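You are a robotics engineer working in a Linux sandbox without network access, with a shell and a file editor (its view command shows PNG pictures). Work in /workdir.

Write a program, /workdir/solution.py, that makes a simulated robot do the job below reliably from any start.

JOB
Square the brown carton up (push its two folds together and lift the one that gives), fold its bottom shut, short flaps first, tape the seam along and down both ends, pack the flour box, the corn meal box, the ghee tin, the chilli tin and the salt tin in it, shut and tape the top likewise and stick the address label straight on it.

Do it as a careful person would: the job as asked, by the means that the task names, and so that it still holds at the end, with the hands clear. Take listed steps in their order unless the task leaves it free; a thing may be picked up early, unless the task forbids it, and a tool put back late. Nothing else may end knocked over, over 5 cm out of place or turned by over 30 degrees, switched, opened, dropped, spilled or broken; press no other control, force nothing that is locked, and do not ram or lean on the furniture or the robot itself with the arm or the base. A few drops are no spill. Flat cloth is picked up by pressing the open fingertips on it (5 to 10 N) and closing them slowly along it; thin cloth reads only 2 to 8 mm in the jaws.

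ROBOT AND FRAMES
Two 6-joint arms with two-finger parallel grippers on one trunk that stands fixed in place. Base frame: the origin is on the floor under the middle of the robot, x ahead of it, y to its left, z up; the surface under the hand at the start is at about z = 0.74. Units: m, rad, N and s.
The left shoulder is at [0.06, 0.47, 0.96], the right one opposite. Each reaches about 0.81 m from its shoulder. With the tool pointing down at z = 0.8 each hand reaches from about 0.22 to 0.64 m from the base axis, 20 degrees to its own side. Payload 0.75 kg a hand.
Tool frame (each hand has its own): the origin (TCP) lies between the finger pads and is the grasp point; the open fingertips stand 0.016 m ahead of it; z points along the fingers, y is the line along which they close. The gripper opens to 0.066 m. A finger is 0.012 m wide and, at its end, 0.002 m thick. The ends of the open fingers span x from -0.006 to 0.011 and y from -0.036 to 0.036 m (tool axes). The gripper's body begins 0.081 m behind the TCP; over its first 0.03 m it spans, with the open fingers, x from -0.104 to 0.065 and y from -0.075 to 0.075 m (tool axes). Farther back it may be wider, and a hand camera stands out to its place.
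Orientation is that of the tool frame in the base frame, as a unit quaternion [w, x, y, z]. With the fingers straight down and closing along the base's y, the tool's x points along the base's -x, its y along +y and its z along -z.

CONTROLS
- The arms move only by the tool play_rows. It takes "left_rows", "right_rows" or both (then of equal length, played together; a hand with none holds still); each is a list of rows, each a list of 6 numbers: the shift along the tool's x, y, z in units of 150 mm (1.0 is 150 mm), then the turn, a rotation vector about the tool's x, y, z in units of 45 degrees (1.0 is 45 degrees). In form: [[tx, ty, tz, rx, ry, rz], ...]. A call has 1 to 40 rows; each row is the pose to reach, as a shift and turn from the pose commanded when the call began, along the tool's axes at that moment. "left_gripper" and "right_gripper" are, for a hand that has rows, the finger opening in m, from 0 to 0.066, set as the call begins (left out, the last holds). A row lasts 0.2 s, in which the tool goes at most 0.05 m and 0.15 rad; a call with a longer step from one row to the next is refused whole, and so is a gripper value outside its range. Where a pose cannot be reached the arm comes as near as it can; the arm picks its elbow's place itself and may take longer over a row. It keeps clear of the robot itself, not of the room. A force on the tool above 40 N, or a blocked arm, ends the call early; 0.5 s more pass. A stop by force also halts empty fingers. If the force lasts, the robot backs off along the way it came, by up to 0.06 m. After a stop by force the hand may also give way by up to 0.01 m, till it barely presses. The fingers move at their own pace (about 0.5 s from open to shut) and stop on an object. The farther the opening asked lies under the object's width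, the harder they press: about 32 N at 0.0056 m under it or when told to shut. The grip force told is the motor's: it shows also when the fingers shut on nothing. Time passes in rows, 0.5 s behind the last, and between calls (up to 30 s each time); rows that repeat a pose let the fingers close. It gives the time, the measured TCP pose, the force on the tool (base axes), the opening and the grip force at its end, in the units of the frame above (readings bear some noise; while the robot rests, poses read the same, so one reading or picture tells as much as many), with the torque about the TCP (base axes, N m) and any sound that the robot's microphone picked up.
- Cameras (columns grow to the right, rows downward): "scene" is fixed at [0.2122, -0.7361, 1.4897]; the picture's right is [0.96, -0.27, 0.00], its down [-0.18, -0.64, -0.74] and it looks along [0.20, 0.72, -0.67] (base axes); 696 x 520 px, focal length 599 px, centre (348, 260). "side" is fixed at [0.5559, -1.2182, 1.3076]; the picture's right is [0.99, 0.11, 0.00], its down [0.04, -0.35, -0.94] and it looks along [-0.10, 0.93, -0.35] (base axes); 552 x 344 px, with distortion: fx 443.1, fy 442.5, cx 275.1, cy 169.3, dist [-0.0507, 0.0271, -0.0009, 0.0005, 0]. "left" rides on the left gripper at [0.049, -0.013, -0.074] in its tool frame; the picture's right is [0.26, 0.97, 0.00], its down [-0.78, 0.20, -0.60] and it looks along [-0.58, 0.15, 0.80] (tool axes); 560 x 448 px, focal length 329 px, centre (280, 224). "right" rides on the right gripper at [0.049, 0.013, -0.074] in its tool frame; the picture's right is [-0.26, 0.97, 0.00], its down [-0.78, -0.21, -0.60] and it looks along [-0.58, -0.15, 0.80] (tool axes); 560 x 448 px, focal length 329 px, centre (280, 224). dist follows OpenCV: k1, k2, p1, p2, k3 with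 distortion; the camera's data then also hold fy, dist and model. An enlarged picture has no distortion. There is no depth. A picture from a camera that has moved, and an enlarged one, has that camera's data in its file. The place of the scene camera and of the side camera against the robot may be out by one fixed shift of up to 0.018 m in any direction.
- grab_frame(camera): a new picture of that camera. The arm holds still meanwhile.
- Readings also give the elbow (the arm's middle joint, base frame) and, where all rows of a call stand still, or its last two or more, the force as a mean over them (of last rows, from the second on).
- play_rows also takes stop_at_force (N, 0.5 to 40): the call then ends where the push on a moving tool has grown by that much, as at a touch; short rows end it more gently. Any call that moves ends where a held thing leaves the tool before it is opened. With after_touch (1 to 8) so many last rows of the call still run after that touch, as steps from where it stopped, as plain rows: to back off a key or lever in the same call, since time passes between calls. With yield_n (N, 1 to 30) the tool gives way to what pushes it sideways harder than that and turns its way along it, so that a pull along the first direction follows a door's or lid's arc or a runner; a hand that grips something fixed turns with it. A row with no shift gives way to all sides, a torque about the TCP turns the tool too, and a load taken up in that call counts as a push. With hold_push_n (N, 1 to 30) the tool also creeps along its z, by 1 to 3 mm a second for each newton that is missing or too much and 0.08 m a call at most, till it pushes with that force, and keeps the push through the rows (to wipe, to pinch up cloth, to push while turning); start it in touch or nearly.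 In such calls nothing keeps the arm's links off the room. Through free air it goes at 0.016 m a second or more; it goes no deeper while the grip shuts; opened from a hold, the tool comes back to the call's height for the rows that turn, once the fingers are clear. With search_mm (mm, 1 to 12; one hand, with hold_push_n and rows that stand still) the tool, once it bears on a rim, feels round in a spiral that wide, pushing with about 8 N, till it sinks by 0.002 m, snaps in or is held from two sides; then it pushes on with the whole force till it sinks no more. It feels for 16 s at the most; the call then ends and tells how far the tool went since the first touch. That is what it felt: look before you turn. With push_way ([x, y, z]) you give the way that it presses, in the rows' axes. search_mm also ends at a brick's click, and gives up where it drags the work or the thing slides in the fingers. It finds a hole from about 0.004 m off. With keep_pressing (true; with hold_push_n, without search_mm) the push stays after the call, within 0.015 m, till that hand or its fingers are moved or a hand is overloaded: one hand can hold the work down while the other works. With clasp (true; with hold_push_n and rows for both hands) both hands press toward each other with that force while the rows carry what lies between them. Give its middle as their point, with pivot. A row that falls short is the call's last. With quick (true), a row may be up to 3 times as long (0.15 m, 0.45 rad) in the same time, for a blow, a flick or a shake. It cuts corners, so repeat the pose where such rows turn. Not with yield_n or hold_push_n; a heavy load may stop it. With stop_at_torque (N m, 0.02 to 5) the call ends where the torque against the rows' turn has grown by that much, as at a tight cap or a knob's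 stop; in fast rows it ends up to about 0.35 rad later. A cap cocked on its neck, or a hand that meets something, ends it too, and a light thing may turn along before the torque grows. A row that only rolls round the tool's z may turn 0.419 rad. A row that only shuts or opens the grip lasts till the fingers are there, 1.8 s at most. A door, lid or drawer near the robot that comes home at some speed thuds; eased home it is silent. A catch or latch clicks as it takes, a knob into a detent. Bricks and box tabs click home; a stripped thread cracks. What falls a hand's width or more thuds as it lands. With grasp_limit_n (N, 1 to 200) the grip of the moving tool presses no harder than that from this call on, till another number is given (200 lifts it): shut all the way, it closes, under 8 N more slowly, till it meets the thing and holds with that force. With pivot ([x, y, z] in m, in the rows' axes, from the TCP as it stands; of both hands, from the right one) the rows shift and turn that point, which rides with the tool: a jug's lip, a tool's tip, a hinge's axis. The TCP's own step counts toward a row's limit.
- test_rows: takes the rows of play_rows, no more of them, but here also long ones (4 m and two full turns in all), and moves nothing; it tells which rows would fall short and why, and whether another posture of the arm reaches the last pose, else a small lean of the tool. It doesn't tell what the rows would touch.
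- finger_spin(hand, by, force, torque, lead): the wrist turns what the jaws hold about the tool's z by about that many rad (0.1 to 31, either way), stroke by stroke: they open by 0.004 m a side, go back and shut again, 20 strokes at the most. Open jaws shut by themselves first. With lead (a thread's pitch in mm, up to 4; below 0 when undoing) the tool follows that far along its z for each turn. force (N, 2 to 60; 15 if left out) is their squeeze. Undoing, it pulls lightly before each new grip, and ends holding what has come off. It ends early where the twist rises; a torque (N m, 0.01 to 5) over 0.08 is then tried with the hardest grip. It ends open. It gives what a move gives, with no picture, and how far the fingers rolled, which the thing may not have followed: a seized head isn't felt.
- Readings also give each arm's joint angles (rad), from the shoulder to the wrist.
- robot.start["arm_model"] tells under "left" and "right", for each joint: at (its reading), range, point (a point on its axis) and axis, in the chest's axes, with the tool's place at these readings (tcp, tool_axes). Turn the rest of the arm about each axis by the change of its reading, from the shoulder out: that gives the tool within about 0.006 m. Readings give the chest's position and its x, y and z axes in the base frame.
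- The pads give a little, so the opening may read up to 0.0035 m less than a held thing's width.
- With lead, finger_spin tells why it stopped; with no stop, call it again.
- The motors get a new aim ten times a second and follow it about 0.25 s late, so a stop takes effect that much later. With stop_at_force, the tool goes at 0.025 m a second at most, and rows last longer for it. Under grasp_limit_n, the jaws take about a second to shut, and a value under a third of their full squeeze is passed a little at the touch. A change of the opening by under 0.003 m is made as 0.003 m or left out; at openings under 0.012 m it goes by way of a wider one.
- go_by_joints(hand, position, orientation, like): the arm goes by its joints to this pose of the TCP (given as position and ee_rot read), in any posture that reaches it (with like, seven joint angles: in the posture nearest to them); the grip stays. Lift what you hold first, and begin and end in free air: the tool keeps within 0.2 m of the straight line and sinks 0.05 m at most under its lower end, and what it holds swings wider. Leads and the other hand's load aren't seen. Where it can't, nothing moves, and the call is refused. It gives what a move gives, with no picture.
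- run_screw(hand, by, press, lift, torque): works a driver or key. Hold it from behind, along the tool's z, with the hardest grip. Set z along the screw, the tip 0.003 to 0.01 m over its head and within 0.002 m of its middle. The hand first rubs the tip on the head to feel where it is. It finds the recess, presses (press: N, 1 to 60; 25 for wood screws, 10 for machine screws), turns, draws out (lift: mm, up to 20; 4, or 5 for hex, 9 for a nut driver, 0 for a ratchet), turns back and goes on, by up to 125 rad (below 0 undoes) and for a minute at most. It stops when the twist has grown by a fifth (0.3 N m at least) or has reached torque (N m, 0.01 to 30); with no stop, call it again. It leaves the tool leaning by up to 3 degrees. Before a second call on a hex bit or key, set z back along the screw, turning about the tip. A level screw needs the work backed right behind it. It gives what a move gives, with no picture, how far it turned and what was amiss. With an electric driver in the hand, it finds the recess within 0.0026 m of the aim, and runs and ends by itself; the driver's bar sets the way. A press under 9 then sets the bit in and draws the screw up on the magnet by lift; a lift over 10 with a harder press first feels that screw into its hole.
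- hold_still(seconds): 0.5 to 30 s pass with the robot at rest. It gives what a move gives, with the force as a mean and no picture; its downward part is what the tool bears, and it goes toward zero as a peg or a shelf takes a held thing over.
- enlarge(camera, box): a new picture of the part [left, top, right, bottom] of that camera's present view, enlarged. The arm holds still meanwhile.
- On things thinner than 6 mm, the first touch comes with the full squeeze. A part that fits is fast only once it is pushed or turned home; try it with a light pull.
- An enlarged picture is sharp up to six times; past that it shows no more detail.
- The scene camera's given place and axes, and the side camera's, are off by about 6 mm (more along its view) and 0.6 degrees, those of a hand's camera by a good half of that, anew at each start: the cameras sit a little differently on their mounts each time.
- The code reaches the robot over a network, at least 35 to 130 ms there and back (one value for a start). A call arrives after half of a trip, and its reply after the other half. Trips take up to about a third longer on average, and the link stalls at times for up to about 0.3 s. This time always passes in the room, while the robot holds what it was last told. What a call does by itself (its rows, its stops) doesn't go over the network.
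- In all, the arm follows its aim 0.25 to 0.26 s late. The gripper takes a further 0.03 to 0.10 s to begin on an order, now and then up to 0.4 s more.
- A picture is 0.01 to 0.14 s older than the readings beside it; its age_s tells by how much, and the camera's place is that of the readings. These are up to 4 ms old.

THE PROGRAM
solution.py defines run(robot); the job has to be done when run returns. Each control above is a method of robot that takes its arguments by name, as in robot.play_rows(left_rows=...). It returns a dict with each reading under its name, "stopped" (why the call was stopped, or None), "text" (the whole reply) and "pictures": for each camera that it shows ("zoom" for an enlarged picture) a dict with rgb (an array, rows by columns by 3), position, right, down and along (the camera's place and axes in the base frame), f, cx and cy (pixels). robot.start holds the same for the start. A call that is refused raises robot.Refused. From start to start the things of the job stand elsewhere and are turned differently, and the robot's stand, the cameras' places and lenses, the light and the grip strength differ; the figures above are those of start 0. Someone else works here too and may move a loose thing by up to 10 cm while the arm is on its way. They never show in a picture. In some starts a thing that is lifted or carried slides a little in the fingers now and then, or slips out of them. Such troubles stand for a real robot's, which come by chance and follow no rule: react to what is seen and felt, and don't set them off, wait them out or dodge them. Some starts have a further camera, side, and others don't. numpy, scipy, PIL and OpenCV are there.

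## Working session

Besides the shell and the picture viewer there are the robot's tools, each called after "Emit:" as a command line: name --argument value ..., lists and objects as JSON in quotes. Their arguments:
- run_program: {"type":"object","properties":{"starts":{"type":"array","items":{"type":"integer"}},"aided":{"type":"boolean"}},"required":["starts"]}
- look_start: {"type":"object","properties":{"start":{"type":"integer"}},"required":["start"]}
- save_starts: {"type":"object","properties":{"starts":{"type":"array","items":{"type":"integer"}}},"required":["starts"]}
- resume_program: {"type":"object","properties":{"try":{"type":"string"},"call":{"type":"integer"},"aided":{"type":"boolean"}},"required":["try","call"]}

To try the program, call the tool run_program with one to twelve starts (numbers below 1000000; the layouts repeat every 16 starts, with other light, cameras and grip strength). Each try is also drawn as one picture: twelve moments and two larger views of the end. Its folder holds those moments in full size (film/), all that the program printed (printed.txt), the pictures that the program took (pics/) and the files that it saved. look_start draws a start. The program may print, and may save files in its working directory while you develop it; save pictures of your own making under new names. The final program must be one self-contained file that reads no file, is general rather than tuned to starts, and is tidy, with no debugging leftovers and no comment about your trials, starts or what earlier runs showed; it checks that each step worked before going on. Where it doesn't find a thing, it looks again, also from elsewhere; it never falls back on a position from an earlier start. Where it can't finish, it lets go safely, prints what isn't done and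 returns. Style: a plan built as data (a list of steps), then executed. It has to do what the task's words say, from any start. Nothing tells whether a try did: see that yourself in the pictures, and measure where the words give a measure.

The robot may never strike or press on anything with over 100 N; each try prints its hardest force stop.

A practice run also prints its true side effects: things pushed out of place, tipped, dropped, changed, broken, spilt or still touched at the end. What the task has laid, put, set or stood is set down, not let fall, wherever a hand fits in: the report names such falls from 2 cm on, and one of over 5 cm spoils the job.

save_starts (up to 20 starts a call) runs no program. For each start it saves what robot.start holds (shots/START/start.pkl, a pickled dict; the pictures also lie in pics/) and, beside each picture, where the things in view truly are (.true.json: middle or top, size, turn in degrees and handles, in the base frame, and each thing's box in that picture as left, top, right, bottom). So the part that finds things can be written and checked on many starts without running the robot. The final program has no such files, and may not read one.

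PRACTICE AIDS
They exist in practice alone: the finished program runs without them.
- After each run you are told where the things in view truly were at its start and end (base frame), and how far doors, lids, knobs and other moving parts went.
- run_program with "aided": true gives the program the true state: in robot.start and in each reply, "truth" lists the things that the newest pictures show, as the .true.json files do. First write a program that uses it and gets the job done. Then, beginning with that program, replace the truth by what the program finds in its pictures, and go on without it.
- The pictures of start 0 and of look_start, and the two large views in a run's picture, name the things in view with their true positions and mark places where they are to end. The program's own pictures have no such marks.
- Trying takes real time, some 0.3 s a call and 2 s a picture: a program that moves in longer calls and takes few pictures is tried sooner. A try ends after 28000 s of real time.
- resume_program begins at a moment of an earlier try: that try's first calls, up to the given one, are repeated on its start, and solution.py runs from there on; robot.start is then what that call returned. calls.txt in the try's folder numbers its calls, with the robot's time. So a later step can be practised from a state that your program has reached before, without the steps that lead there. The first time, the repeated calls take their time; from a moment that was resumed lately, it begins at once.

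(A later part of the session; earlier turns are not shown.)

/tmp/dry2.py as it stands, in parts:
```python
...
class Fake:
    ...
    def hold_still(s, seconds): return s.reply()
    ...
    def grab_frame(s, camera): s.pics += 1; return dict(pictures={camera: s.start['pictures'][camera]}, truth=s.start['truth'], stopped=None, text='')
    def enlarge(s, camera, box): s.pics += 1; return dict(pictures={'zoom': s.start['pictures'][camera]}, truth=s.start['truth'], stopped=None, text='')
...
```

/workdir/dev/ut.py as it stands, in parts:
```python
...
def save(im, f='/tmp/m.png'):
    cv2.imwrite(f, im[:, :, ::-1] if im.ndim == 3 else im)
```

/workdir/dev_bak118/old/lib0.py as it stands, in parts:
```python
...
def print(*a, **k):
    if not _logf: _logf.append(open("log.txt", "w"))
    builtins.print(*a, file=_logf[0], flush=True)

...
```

View /tmp/m109.png

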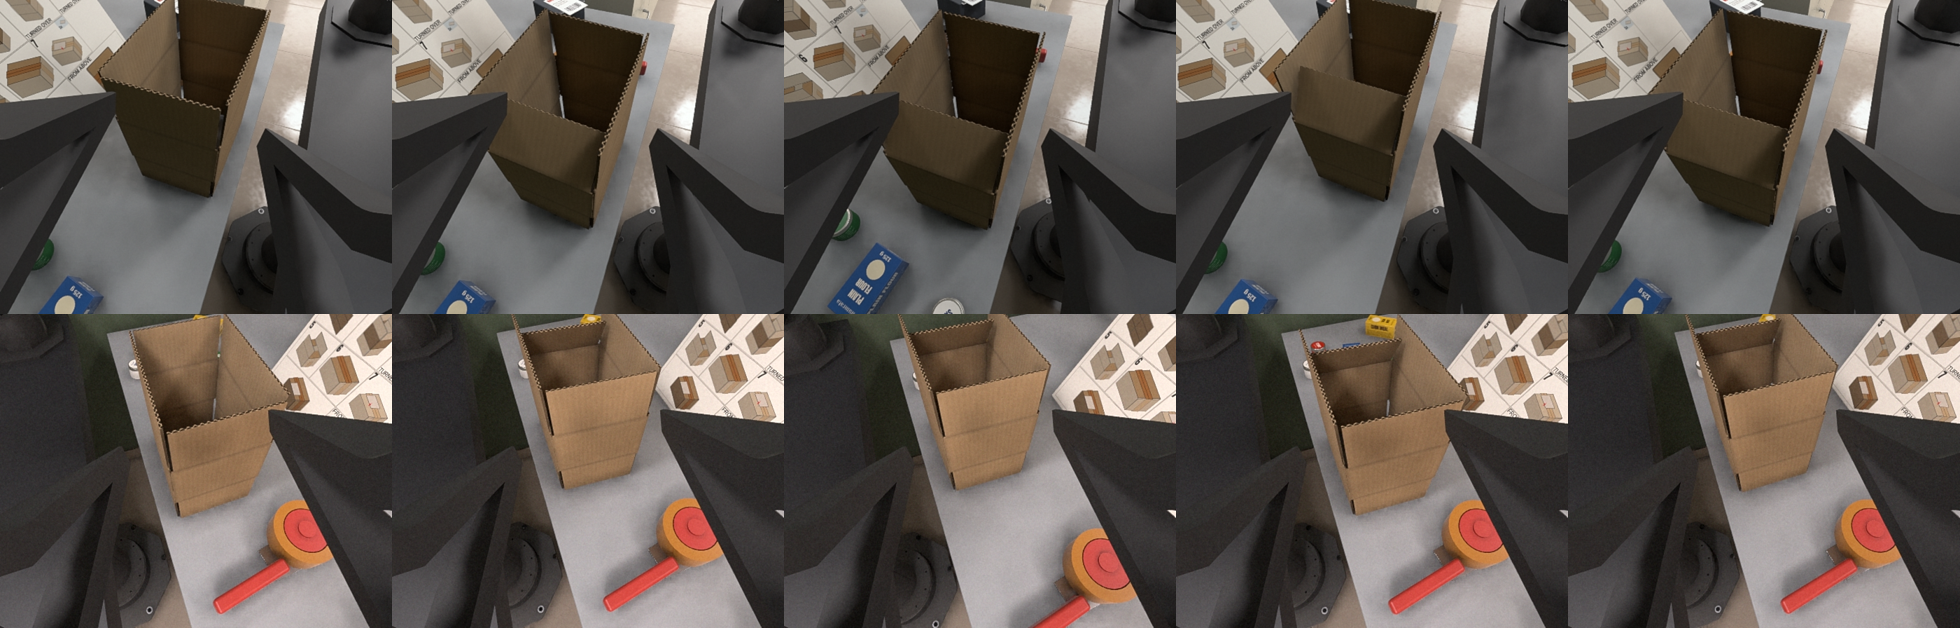

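View /tmp/m107.png

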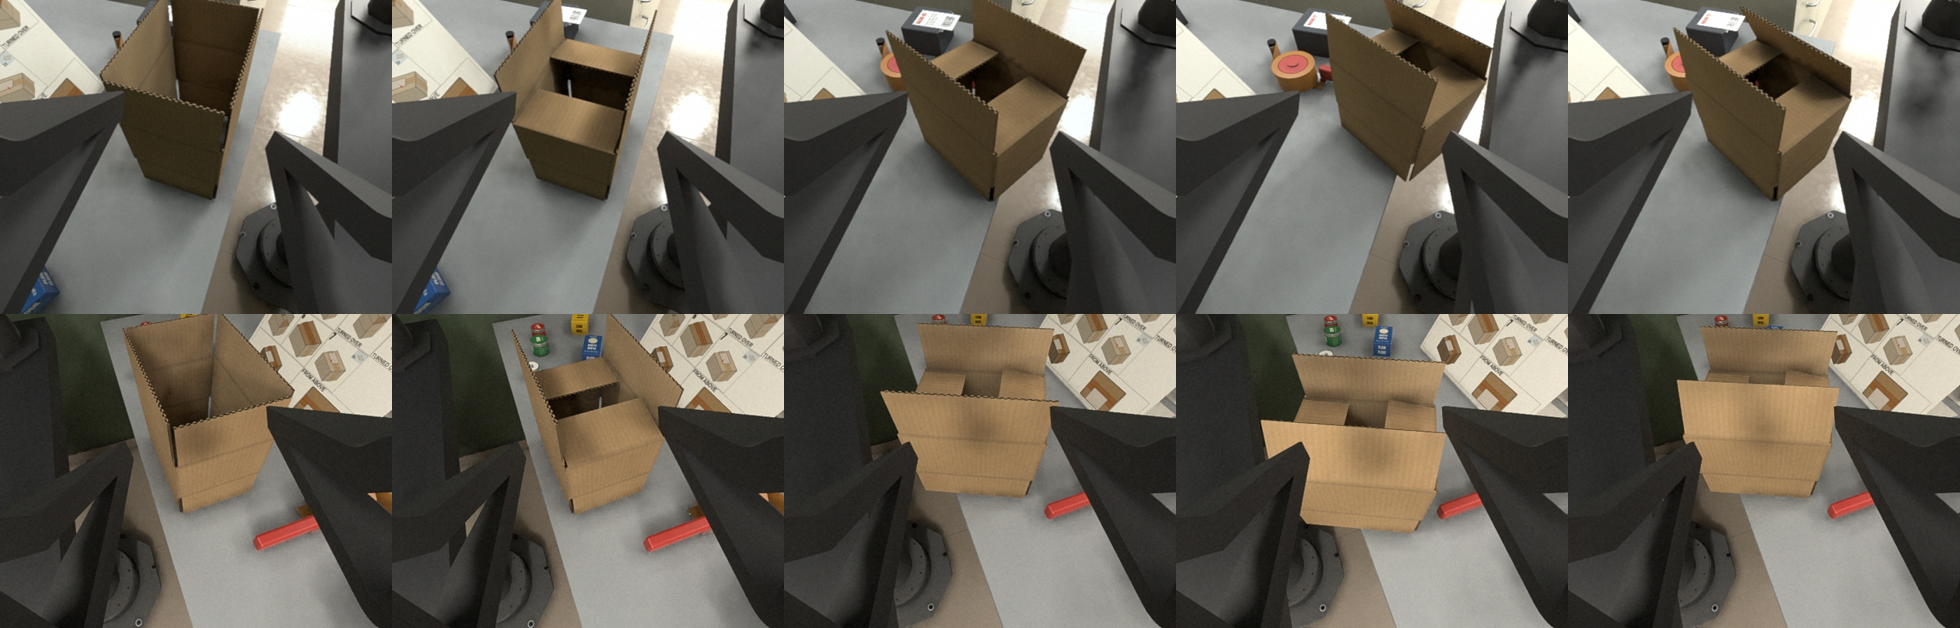

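```bash
cd /workdir/dev; cat > probe.py <<'EOF'
import numpy as np
def run(robot):
    s = robot.start
    print("clock", s["clock"])
    for h in ("left", "right"):
        print(h, s[h + "_position"], "F", s[h + "_contact_force"])
    print((s.get("text") or "")[:300].replace("\n", " | "))
    r = robot.grab_frame(camera="scene")
    for t in r.get("truth") or []:
        if "carton" in t["name"] and ("bottom flap" in t["name"] or t["name"] == "brown carton" or "top flap" in t["name"]):
            print(t["name"][13:], t["centre"], t.get("yaw"), t.get("tilt"), t.get("now"))
EOF
cp probe.py /workdir/solution.py
```

```text
(no output)
```

Emit:
resume_program --try "119_start109" --call 153 --aided true

```text
start 109: the program ran to its end; ended at 355 s after 1 calls; force stops 0; side effects: kit carton left bottom is still touched; kit carton right bottom is still touched; picture: runs/121_start109/film.png
truly, at the start (base frame, m): brown carton middle [0.486, 0.102, 0.742], turned -93.0 degrees; flour box middle [0.455, 0.362, 0.761], turned -10.0 degrees; brown carton inside top [0.441, 0.105, 0.818], turned -93.0 degrees; corn meal box middle [0.603, 0.507, 0.761], turned -128.0 degrees; ghee tin middle [0.462, 0.255, 0.761], turned 110.0 degrees; chilli tin middle [0.333, 0.277, 0.758], turned 100.0 degrees; salt tin middle [0.327, 0.361, 0.758], turned 57.0 degrees; address label middle [0.602, -0.427, 0.815], turned -113.0 degrees; brown carton back bottom flap middle [0.388, -0.042, 0.751], turned to 0.0 degrees (shut 90.0, open 0.0); brown carton right bottom flap middle [0.39, -0.073, 0.744], turned to -0.0 degrees (shut 90.0, open 0.0); brown carton front bottom flap middle [0.397, 0.107, 0.742], turned to 0.0 degrees (shut 90.0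, open 0.0); brown carton left bottom flap middle [0.403, 0.137, 0.748], turned to 0.0 degrees (shut 90.0, open 0.0); brown carton back wall middle [0.477, -0.048, 0.751], turned to 178.0 degrees (shut 90.0, open 0.0); brown carton left wall middle [0.487, 0.132, 0.748], turned to 2.0 degrees (shut 90.0, open 0.0); brown carton back top flap middle [0.565, -0.053, 0.751], turned to 0.0 degrees (shut 90.0, open 0.0); red tape gun middle [0.462, -0.234, 0.769], turned 8.0 degrees
truly, at the end (base frame, m): brown carton middle [0.309, -0.003, 0.866], turned -92.0 degrees; flour box middle [0.455, 0.362, 0.761], turned -10.0 degrees; brown carton inside top [0.386, -0.005, 0.911], turned -92.0 degrees; corn meal box middle [0.603, 0.507, 0.761], turned -128.0 degrees; ghee tin middle [0.561, 0.301, 0.761], turned 111.0 degrees; chilli tin middle [0.368, 0.446, 0.758], turned 100.0 degrees; salt tin middle [0.327, 0.361, 0.758], turned 57.0 degrees; address label middle [0.602, -0.427, 0.815], turned -113.0 degrees; brown carton right bottom flap middle [0.382, -0.108, 0.951], turned to 2.6 degrees (shut 90.0, open 0.0); brown carton left bottom flap middle [0.389, 0.097, 0.951], turned to 10.9 degrees (shut 90.0, open 0.0); brown carton right wall middle [0.383, -0.11, 0.866], turned to 91.7 degrees (shut 90.0, open 0.0); brown carton left wall middle [0.389, 0.104, 0.866], turned to 91.7 degrees (shut 90.0, open 0.0); brown carton front bottom flap middle [0.309, -0.003, 0.955], turned to 0.0 degrees (shut 90.0, open 0.0); brown carton back bottom flap middle [0.463, -0.003, 0.955], turned to 0.0 degrees (shut 90.0, open 0.0); brown carton back wall middle [0.463, -0.003, 0.866], turned to 88.3 degrees (shut 90.0, open 0.0); brown carton right top flap middle [0.382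, -0.11, 0.782], turned to -0.0 degrees (shut 90.0, open 0.0)
truly, parts that move: brown carton back bottom flap turns from 90 (shut) to 0 (open) degrees: 0 at the start, 0 to 0 on the way, 0 at the end; brown carton right bottom flap turns from 90 (shut) to 0 (open) degrees: -0 at the start, -0 to 2.6 on the way, 2.6 at the end; brown carton front bottom flap turns from 90 (shut) to 0 (open) degrees: 0 at the start, 0 to 0.1 on the way, 0 at the end; brown carton left bottom flap turns from 90 (shut) to 0 (open) degrees: 0 at the start, 0 to 10.9 on the way, 10.9 at the end; brown carton back wall turns from 90 (shut) to 0 (open) degrees: 178 at the start, 45 to 178 on the way, 88.3 at the end; brown carton left wall turns from 90 (shut) to 0 (open) degrees: 2 at the start, 2 to 135 on the way, 91.7 at the end; brown carton back top flap turns from 90 (shut) to 0 (open) degrees: 0 at the start, 0 to 1.2 on the way, 0.3 at the end; brown carton left top flap turns from 90 (shut) to 0 (open) degrees: 0 at the start, 0 to 0 on the way, -0 at the end
clock 354.6
left [0.3925, 0.1141, 0.9908] F [-6.9, 5.3, 7.3]
right [0.381, -0.1201, 0.9836] F [-7.3, -7.4, -0.9]
clock: 354.6 | left_position: [0.3925, 0.1141, 0.9908] | left_ee_rot: [-0.012, -0.004, 0.952, -0.307] | left_contact_force: [-6.9, 5.3, 7.3] | left_torque: [-0.14, 0.34, -0.2] | left_finger_gap: 0.0303 | left_gripper_force: 1.8 | left_joint angles: [0.618, 0.227, 0.0, 1.635, 0.621, 1.0, 0.356] | left_elbow: [0.1622
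 [0.309, -0.003, 0.866] -92.0 90 None
right bottom flap [0.382, -0.108, 0.951] None None 2.6
left bottom flap [0.389, 0.097, 0.951] None None 10.9
front bottom flap [0.309, -0.003, 0.955] None None 0.0
back bottom flap [0.463, -0.003, 0.955] None None 0.0
right top flap [0.382, -0.11, 0.782] None None -0.0
```

```bash
cd /workdir/dev; cat > probe.py <<'EOF'
import numpy as np
def run(robot):
    s = robot.start
    for i in range(4):
        print("clock", s["clock"], [(h, s[h + "_finger_gap"], s[h + "_gripper_force"], s[h + "_position"]) for h in ("left", "right")])
        if i == 0:
            robot.enlarge(camera="scene", box=[150, 150, 450, 375]); robot.grab_frame(camera="left"); robot.grab_frame(camera="right")
        s = robot.hold_still(seconds=0.5)
    r = robot.grab_frame(camera="scene")
    for t in r.get("truth") or []:
        if "carton" in t["name"] and ("bottom flap" in t["name"] or t["name"] == "brown carton"):
            print(t["name"][13:], t["centre"], t.get("yaw"), t.get("tilt"), t.get("now"))
EOF
cp probe.py /workdir/solution.py
```

```text
(no output)
```

Emit:
resume_program --try "119_start109" --call 153 --aided true

```text
start 109: the program ran to its end; ended at 359 s after 8 calls; force stops 0; side effects: kit carton left bottom is still touched; kit carton right bottom is still touched; picture: runs/122_start109/film.png
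truly, at the start (base frame, m): brown carton middle [0.486, 0.102, 0.742], turned -93.0 degrees; flour box middle [0.455, 0.362, 0.761], turned -10.0 degrees; brown carton inside top [0.441, 0.105, 0.818], turned -93.0 degrees; corn meal box middle [0.603, 0.507, 0.761], turned -128.0 degrees; ghee tin middle [0.462, 0.255, 0.761], turned 110.0 degrees; chilli tin middle [0.333, 0.277, 0.758], turned 100.0 degrees; salt tin middle [0.327, 0.361, 0.758], turned 57.0 degrees; address label middle [0.602, -0.427, 0.815], turned -113.0 degrees; brown carton back bottom flap middle [0.388, -0.042, 0.751], turned to 0.0 degrees (shut 90.0, open 0.0); brown carton right bottom flap middle [0.39, -0.073, 0.744], turned to -0.0 degrees (shut 90.0, open 0.0); brown carton front bottom flap middle [0.397, 0.107, 0.742], turned to 0.0 degrees (shut 90.0, open 0.0); brown carton left bottom flap middle [0.403, 0.137, 0.748], turned to 0.0 degrees (shut 90.0, open 0.0); brown carton back wall middle [0.477, -0.048, 0.751], turned to 178.0 degrees (shut 90.0, open 0.0); brown carton left wall middle [0.487, 0.132, 0.748], turned to 2.0 degrees (shut 90.0, open 0.0); brown carton back top flap middle [0.565, -0.053, 0.751], turned to 0.0 degrees (shut 90.0, open 0.0); red tape gun middle [0.462, -0.234, 0.769], turned 8.0 degrees
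truly, at the end (base frame, m): brown carton middle [0.31, -0.001, 0.866], turned -92.0 degrees; flour box middle [0.455, 0.362, 0.761], turned -10.0 degrees; brown carton inside top [0.387, -0.004, 0.911], turned -92.0 degrees; corn meal box middle [0.603, 0.507, 0.761], turned -128.0 degrees; ghee tin middle [0.561, 0.301, 0.761], turned 111.0 degrees; chilli tin middle [0.368, 0.446, 0.758], turned 100.0 degrees; salt tin middle [0.327, 0.361, 0.758], turned 57.0 degrees; address label middle [0.602, -0.427, 0.815], turned -113.0 degrees; brown carton left bottom flap middle [0.39, 0.103, 0.951], turned to 2.7 degrees (shut 90.0, open 0.0); brown carton right bottom flap middle [0.383, -0.107, 0.951], turned to 2.6 degrees (shut 90.0, open 0.0); brown carton left wall middle [0.39, 0.104, 0.866], turned to 91.0 degrees (shut 90.0, open 0.0); brown carton right wall middle [0.384, -0.109, 0.866], turned to 91.0 degrees (shut 90.0, open 0.0); brown carton back bottom flap middle [0.464, -0.003, 0.955], turned to 0.0 degrees (shut 90.0, open 0.0); brown carton front bottom flap middle [0.31, -0.001, 0.955], turned to 0.0 degrees (shut 90.0, open 0.0); brown carton back wall middle [0.464, -0.003, 0.866], turned to 89.0 degrees (shut 90.0, open 0.0); brown carton left top flap middle [0.39, 0.104, 0.782], turned to -0.0 degrees (shut 90.0, open 0.0)
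truly, parts that move: brown carton back bottom flap turns from 90 (shut) to 0 (open) degrees: 0 at the start, 0 to 0 on the way, 0 at the end; brown carton right bottom flap turns from 90 (shut) to 0 (open) degrees: -0 at the start, -0 to 2.6 on the way, 2.6 at the end; brown carton front bottom flap turns from 90 (shut) to 0 (open) degrees: 0 at the start, 0 to 0 on the way, 0 at the end; brown carton left bottom flap turns from 90 (shut) to 0 (open) degrees: 0 at the start, 0 to 10.9 on the way, 2.7 at the end; brown carton back wall turns from 90 (shut) to 0 (open) degrees: 178 at the start, 88.3 to 178 on the way, 89 at the end; brown carton left wall turns from 90 (shut) to 0 (open) degrees: 2 at the start, 2 to 91.7 on the way, 91 at the end; brown carton back top flap turns from 90 (shut) to 0 (open) degrees: 0 at the start, 0 to 0 on the way, 0 at the end; brown carton right wall turns from 90 (shut) to 0 (open) degrees: 91.7 at the start, 91 to 91.7 on the way, 91 at the end
clock 354.6 [('left', 0.0303, 1.8, [0.3925, 0.1141, 0.9908]), ('right', 0.0, 25.1, [0.381, -0.1201, 0.9836])]
clock 355.9 [('left', 0.0122, 3.7, [0.3923, 0.1091, 0.9961]), ('right', 0.0, 25.0, [0.3815, -0.1197, 0.9837])]
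clock 357.0 [('left', 0.0, 9.1, [0.3929, 0.1135, 0.9853]), ('right', 0.0, 25.2, [0.3816, -0.1194, 0.9839])]
clock 358.1 [('left', 0.0, 9.1, [0.3928, 0.1136, 0.985]), ('right', 0.0, 25.4, [0.3817, -0.1193, 0.984])]
 [0.31, -0.001, 0.866] -92.0 90 None
left bottom flap [0.39, 0.103, 0.951] None None 2.7
right bottom flap [0.383, -0.107, 0.951] None None 2.6
back bottom flap [0.464, -0.003, 0.955] None None 0.0
front bottom flap [0.31, -0.001, 0.955] None None 0.0
```

```bash
ls /workdir/runs/122_start109/pics
```

```text
187_zoom.json
187_zoom.png
188_left.json
188_left.png
189_right.json
189_right.png
194_scene.json
194_scene.png
```

```bash
cd /workdir/runs/122_start109/pics; python3 -c "
from PIL import Image
ims=[Image.open(f) for f in ('187_zoom.png','188_left.png','189_right.png')]
im=Image.new('RGB',(sum(i.width for i in ims),max(i.height for i in ims)));x=0
for i in ims: im.paste(i,(x,0)); x+=i.width
im.save('/tmp/a.png')"; cd /workdir/dev; grep -n "grasp_limit_n" *.py | grep -v "final_v1\|probe" | cut -c1-150; grep -n "grips=" j*.py plan.py | grep -v 0.066 | cut -c1-170
```

```text
j1.py:149:        job.move({}, grips={L: 0}, rest=5, grasp_limit_n=15)
j2.py:160:    job.move({}, grips={arm: 0}, rest=3, grasp_limit_n=200)
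j3.py:30:    job.move({}, grips={R: 0}, rest=4, grasp_limit_n=200)
j3.py:58:            job.move({}, grips={R: 0}, rest=4, grasp_limit_n=200)
j3.py:59:            job.move({}, grips={R: 0}, rest=4, grasp_limit_n=11)
j3.py:65:                    job.move({}, grips={R: 0}, rest=3, grasp_limit_n=200)
j5.py:25:    job.move({}, grips={R: 0}, rest=4, grasp_limit_n=200)
j1.py:122:    job.move({L: shifted(T, 0.02 * UP)}, grips={L: 0})
j1.py:149:        job.move({}, grips={L: 0}, rest=5, grasp_limit_n=15)
j2.py:70:        job.move({arm: hand(arm, F, 0.025) for arm in job.arms}, grips={job.L: 0, job.R: 0})
j2.py:99:    job.move({L: left(2, 0.01, 0.015), R: right(2, 0.007, 0.015)}, grips={L: 0.04, R: HOOK})
j2.py:157:    job.move({arm: backed(poses[0], 0.065)}, grips={arm: 0.055})
j2.py:160:    job.move({}, grips={arm: 0}, rest=3, grasp_limit_n=200)
j2.py:167:    job.move({}, grips={arm: 0.035}, rest=2)
j2.py:181:    job.move(hands(way[0], 0.03), grips={arm: gap for arm in arms})
j2.py:272:    job.move({arm: place(arm, 0, 0.03) for arm in arms}, grips={arm: 0.05 * (kind == "long") for arm in arms})
j3.py:30:    job.move({}, grips={R: 0}, rest=4, grasp_limit_n=200)
j3.py:32:    job.move({}, grips={R: 0.055}, rest=2)
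j3.py:51:        job.move({R: gun_poses(job, F)[1]}, grips={R: 0.055})
j3.py:58:            job.move({}, grips={R: 0}, rest=4, grasp_limit_n=200)
j3.py:59:            job.move({}, grips={R: 0}, rest=4, grasp_limit_n=11)
j3.py:65:                    job.move({}, grips={R: 0}, rest=3, grasp_limit_n=200)
j3.py:96:    job.move({}, grips={R: 0.045}, rest=2)
j3.py:189:    job.move({L: B @ beside_seam(top, 0.03)}, grips={L: 0.05})
j3.py:212:    job.move({}, grips={L: 0.035}, pushes={L: -8 * UP}, rest=1)
j4.py:31:    job.move({arm: place(arm, 0, 0.028) for arm in arms}, grips={arm: 0.05 * (kind == "long") for arm in arms})
j4.py:84:    job.move({arm: place(arm, -56, 0.025) for arm in arms}, grips={arm: gap for arm in arms}, rest=1)
j4.py:110:    job.move({L: press(-0.046, 0.052)}, grips={L: 0})
j5.py:22:    job.move({R: backed(T, 0.03)}, grips={R: 0.035})
j5.py:25:    job.move({}, grips={R: 0}, rest=4, grasp_limit_n=200)
j5.py:45:    job.move({R: shifted(R.aim, 0.002 * UP)}, grips={R: 0.012}, rest=2)
j5.py:50:    job.move({R: B @ on_lid(-0.043, 0.025)}, grips={R: 0.02})
```

View /tmp/a.png

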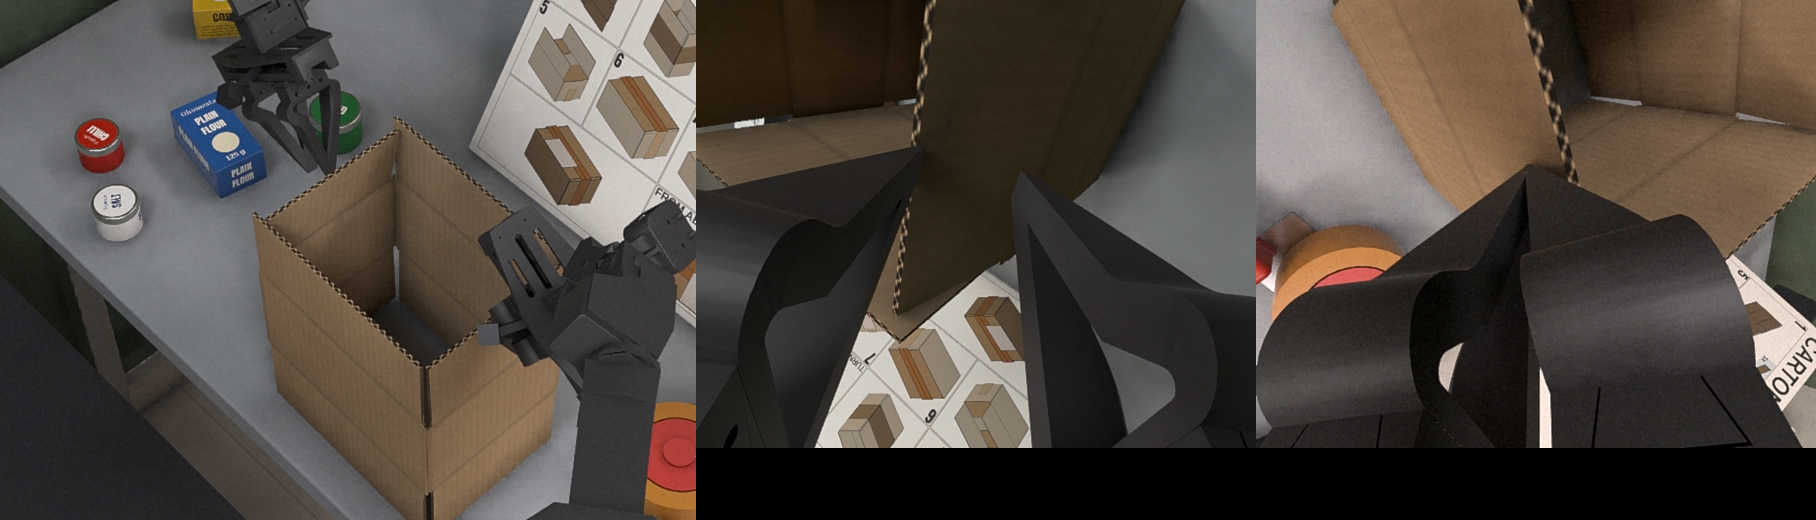

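```bash
cd /workdir/dev; cat > probe.py <<'EOF'
import numpy as np
def run(robot):
    s = robot.start
    print("clock", s["clock"], [(h, s[h + "_finger_gap"], s[h + "_gripper_force"], s[h + "_position"], s[h + "_contact_force"]) for h in ("left", "right")])
    robot.grab_frame(camera="left"); robot.grab_frame(camera="right")
    r = robot.grab_frame(camera="scene")
    for t in r.get("truth") or []:
        if "carton" in t["name"] and ("flap" in t["name"] or t["name"] == "brown carton"):
            print(t["name"][13:], t["centre"], t.get("yaw"), t.get("tilt"), t.get("now"))
EOF
cp probe.py /workdir/solution.py
```

```text
(no output)
```

Emit:
resume_program --try "119_start107" --call 152 --aided true

```text
start 107: the program ran to its end; ended at 358 s after 3 calls; force stops 0; side effects: kit carton back bottom is still touched; kit carton front bottom is still touched; picture: runs/123_start107/film.png
truly, at the start (base frame, m): brown carton middle [0.469, 0.183, 0.742], turned -81.0 degrees; flour box middle [0.587, 0.405, 0.761], turned 154.0 degrees; brown carton inside top [0.425, 0.177, 0.818], turned -81.0 degrees; corn meal box middle [0.614, 0.587, 0.761], turned 156.0 degrees; ghee tin middle [0.444, 0.489, 0.761], turned -97.0 degrees; chilli tin middle [0.46, 0.574, 0.758], turned 103.0 degrees; salt tin middle [0.392, 0.374, 0.758], turned 94.0 degrees; address label middle [0.637, -0.327, 0.815], turned -85.0 degrees; brown carton back bottom flap middle [0.404, 0.022, 0.751], turned to 0.0 degrees (shut 90.0, open 0.0); brown carton right bottom flap middle [0.412, -0.007, 0.744], turned to -0.0 degrees (shut 90.0, open 0.0); brown carton front bottom flap middle [0.382, 0.17, 0.742], turned to 0.0 degrees (shut 90.0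, open 0.0); brown carton back wall middle [0.492, 0.035, 0.751], turned to 178.0 degrees (shut 90.0, open 0.0); brown carton left bottom flap middle [0.381, 0.2, 0.748], turned to 0.0 degrees (shut 90.0, open 0.0); brown carton left wall middle [0.465, 0.213, 0.748], turned to 2.0 degrees (shut 90.0, open 0.0); brown carton left top flap middle [0.549, 0.226, 0.748], turned to 0.0 degrees (shut 90.0, open 0.0); brown carton back top flap middle [0.58, 0.049, 0.751], turned to 0.0 degrees (shut 90.0, open 0.0)
truly, at the end (base frame, m): brown carton middle [0.357, -0.077, 0.866], turned -26.0 degrees; flour box middle [0.587, 0.405, 0.761], turned 154.0 degrees; brown carton inside top [0.391, -0.009, 0.911], turned -26.0 degrees; corn meal box middle [0.614, 0.587, 0.761], turned 156.0 degrees; ghee tin middle [0.444, 0.489, 0.761], turned -97.0 degrees; chilli tin middle [0.46, 0.574, 0.758], turned 103.0 degrees; salt tin middle [0.392, 0.374, 0.758], turned 94.0 degrees; address label middle [0.637, -0.327, 0.815], turned -85.0 degrees; brown carton back bottom flap middle [0.423, 0.052, 0.954], turned to 12.8 degrees (shut 90.0, open 0.0); brown carton front bottom flap middle [0.361, -0.07, 0.954], turned to 13.2 degrees (shut 90.0, open 0.0); brown carton back wall middle [0.427, 0.06, 0.866], turned to 90.9 degrees (shut 90.0, open 0.0); brown carton right bottom flap middle [0.454, -0.039, 0.919], turned to 81.2 degrees (shut 90.0, open 0.0); brown carton left bottom flap middle [0.33, 0.021, 0.913], turned to 90.5 degrees (shut 90.0, open 0.0); brown carton right wall middle [0.488, -0.056, 0.866], turned to 89.1 degrees (shut 90.0, open 0.0); brown carton left wall middle [0.296, 0.038, 0.866], turned to 89.1 degrees (shut 90.0, open 0.0); brown carton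 back top flap middle [0.427, 0.059, 0.778], turned to 0.6 degrees (shut 90.0, open 0.0)
truly, parts that move: brown carton back bottom flap turns from 90 (shut) to 0 (open) degrees: 0 at the start, -1.8 to 12.8 on the way, 12.8 at the end; brown carton right bottom flap turns from 90 (shut) to 0 (open) degrees: -0 at the start, -0 to 139 on the way, 81.2 at the end; brown carton front bottom flap turns from 90 (shut) to 0 (open) degrees: 0 at the start, 0 to 13.2 on the way, 13.2 at the end; brown carton back wall turns from 90 (shut) to 0 (open) degrees: 178 at the start, 45 to 178 on the way, 90.9 at the end; brown carton left bottom flap turns from 90 (shut) to 0 (open) degrees: 0 at the start, 0 to 149.8 on the way, 90.5 at the end; brown carton left wall turns from 90 (shut) to 0 (open) degrees: 2 at the start, 2 to 135 on the way, 89.1 at the end; brown carton left top flap turns from 90 (shut) to 0 (open) degrees: 0 at the start, 0 to 0 on the way, -0 at the end; brown carton back top flap turns from 90 (shut) to 0 (open) degrees: 0 at the start, -0.7 to 2.8 on the way, 0.6 at the end
clock 357.3 [('left', 0.05, 0.1, [0.4343, 0.0625, 1.0006], [-5.9, 10.1, 1.2]), ('right', 0.0497, 0.0, [0.3649, -0.0845, 0.9914], [-9.8, -11.1, 0.2])]
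 [0.357, -0.077, 0.866] -26.0 90 None
back bottom flap [0.423, 0.052, 0.954] None None 12.8
front bottom flap [0.361, -0.07, 0.954] None None 13.2
right bottom flap [0.454, -0.039, 0.919] None None 81.2
left bottom flap [0.33, 0.021, 0.913] None None 90.5
back top flap [0.427, 0.059, 0.778] None None 0.6
```

```bash
cd /workdir/runs/123_start107/pics; ls; python3 -c "
from PIL import Image
import glob
ims=[Image.open(f) for f in sorted(glob.glob('*.png'))]
im=Image.new('RGB',(sum(i.width for i in ims),max(i.height for i in ims)));x=0
for i in ims: im.paste(i,(x,0)); x+=i.width
im.save('/tmp/a.png')"
```

```text
185_left.json
185_left.png
186_right.json
186_right.png
187_scene.json
187_scene.png
```

View /tmp/a.png

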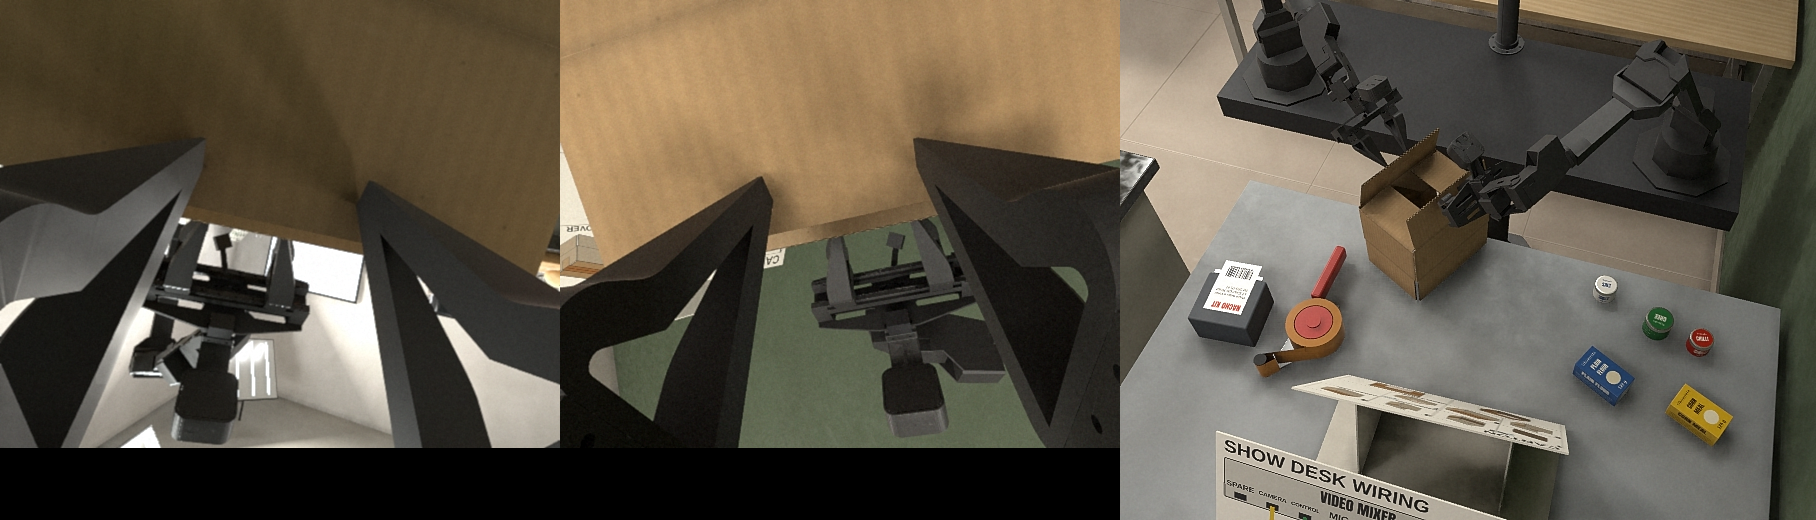

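Emit:
resume_program --try "119_start107" --call 155 --aided true

```text
start 107: the program ran to its end; ended at 360 s after 3 calls; force stops 0; side effects: kit carton back bottom is still touched; kit carton front bottom is still touched; picture: runs/124_start107/film.png
truly, at the start (base frame, m): brown carton middle [0.469, 0.183, 0.742], turned -81.0 degrees; flour box middle [0.587, 0.405, 0.761], turned 154.0 degrees; brown carton inside top [0.425, 0.177, 0.818], turned -81.0 degrees; corn meal box middle [0.614, 0.587, 0.761], turned 156.0 degrees; ghee tin middle [0.444, 0.489, 0.761], turned -97.0 degrees; chilli tin middle [0.46, 0.574, 0.758], turned 103.0 degrees; salt tin middle [0.392, 0.374, 0.758], turned 94.0 degrees; address label middle [0.637, -0.327, 0.815], turned -85.0 degrees; brown carton back bottom flap middle [0.404, 0.022, 0.751], turned to 0.0 degrees (shut 90.0, open 0.0); brown carton right bottom flap middle [0.412, -0.007, 0.744], turned to -0.0 degrees (shut 90.0, open 0.0); brown carton front bottom flap middle [0.382, 0.17, 0.742], turned to 0.0 degrees (shut 90.0, open 0.0); brown carton back wall middle [0.492, 0.035, 0.751], turned to 178.0 degrees (shut 90.0, open 0.0); brown carton left bottom flap middle [0.381, 0.2, 0.748], turned to 0.0 degrees (shut 90.0, open 0.0); brown carton left wall middle [0.465, 0.213, 0.748], turned to 2.0 degrees (shut 90.0, open 0.0); brown carton left top flap middle [0.549, 0.226, 0.748], turned to 0.0 degrees (shut 90.0, open 0.0); brown carton back top flap middle [0.58, 0.049, 0.751], turned to 0.0 degrees (shut 90.0, open 0.0)
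truly, at the end (base frame, m): brown carton middle [0.357, -0.078, 0.866], turned -26.0 degrees; flour box middle [0.587, 0.405, 0.761], turned 154.0 degrees; brown carton inside top [0.39, -0.008, 0.911], turned -26.0 degrees; corn meal box middle [0.614, 0.587, 0.761], turned 156.0 degrees; ghee tin middle [0.444, 0.489, 0.761], turned -97.0 degrees; chilli tin middle [0.46, 0.574, 0.758], turned 103.0 degrees; salt tin middle [0.392, 0.374, 0.758], turned 94.0 degrees; address label middle [0.637, -0.327, 0.815], turned -85.0 degrees; brown carton back bottom flap middle [0.421, 0.05, 0.954], turned to 16.4 degrees (shut 90.0, open 0.0); brown carton front bottom flap middle [0.366, -0.057, 0.948], turned to 35.9 degrees (shut 90.0, open 0.0); brown carton right bottom flap middle [0.454, -0.038, 0.918], turned to 83.6 degrees (shut 90.0, open 0.0); brown carton back wall middle [0.426, 0.06, 0.866], turned to 91.2 degrees (shut 90.0, open 0.0); brown carton left bottom flap middle [0.329, 0.02, 0.913], turned to 90.5 degrees (shut 90.0, open 0.0); brown carton right wall middle [0.488, -0.055, 0.866], turned to 88.7 degrees (shut 90.0, open 0.0); brown carton back top flap middle [0.426, 0.06, 0.778], turned to -0.2 degrees (shut 90.0, open 0.0); brown carton front top flap middle [0.357, -0.077, 0.778], turned to 1.4 degrees (shut 90.0, open 0.0)
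truly, parts that move: brown carton back bottom flap turns from 90 (shut) to 0 (open) degrees: 0 at the start, 0 to 18.6 on the way, 16.4 at the end; brown carton right bottom flap turns from 90 (shut) to 0 (open) degrees: -0 at the start, -0 to 83.6 on the way, 83.6 at the end; brown carton front bottom flap turns from 90 (shut) to 0 (open) degrees: 0 at the start, 0 to 35.9 on the way, 35.9 at the end; brown carton back wall turns from 90 (shut) to 0 (open) degrees: 178 at the start, 90.2 to 178 on the way, 91.2 at the end; brown carton left bottom flap turns from 90 (shut) to 0 (open) degrees: 0 at the start, 0 to 90.5 on the way, 90.5 at the end; brown carton left wall turns from 90 (shut) to 0 (open) degrees: 2 at the start, 2 to 2 on the way, 2 at the end; brown carton left top flap turns from 90 (shut) to 0 (open) degrees: 0 at the start, 0 to 0 on the way, 0 at the end; brown carton back top flap turns from 90 (shut) to 0 (open) degrees: 0 at the start, -0.2 to 2.3 on the way, -0.2 at the end
clock 360.0 [('left', 0.0499, 0.1, [0.4449, 0.0609, 0.9836], [7.0, 13.4, 7.6]), ('right', 0.0497, 0.0, [0.3793, -0.0655, 0.984], [-11.9, -19.1, 8.0])]
 [0.357, -0.077, 0.866] -26.0 90 None
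back bottom flap [0.421, 0.05, 0.954] None None 16.2
front bottom flap [0.367, -0.057, 0.948] None None 35.6
right bottom flap [0.454, -0.038, 0.918] None None 83.5
left bottom flap [0.329, 0.02, 0.913] None None 90.5
back top flap [0.426, 0.06, 0.778] None None -0.1
front top flap [0.357, -0.077, 0.778] None None 1.3
```

```bash
cd /workdir/runs/124_start107/pics; python3 -c "
from PIL import Image
import glob
ims=[Image.open(f) for f in sorted(glob.glob('*.png'))]
im=Image.new('RGB',(sum(i.width for i in ims),max(i.height for i in ims)));x=0
for i in ims: im.paste(i,(x,0)); x+=i.width
im.save('/tmp/a.png')"
```

```text
(no output)
```

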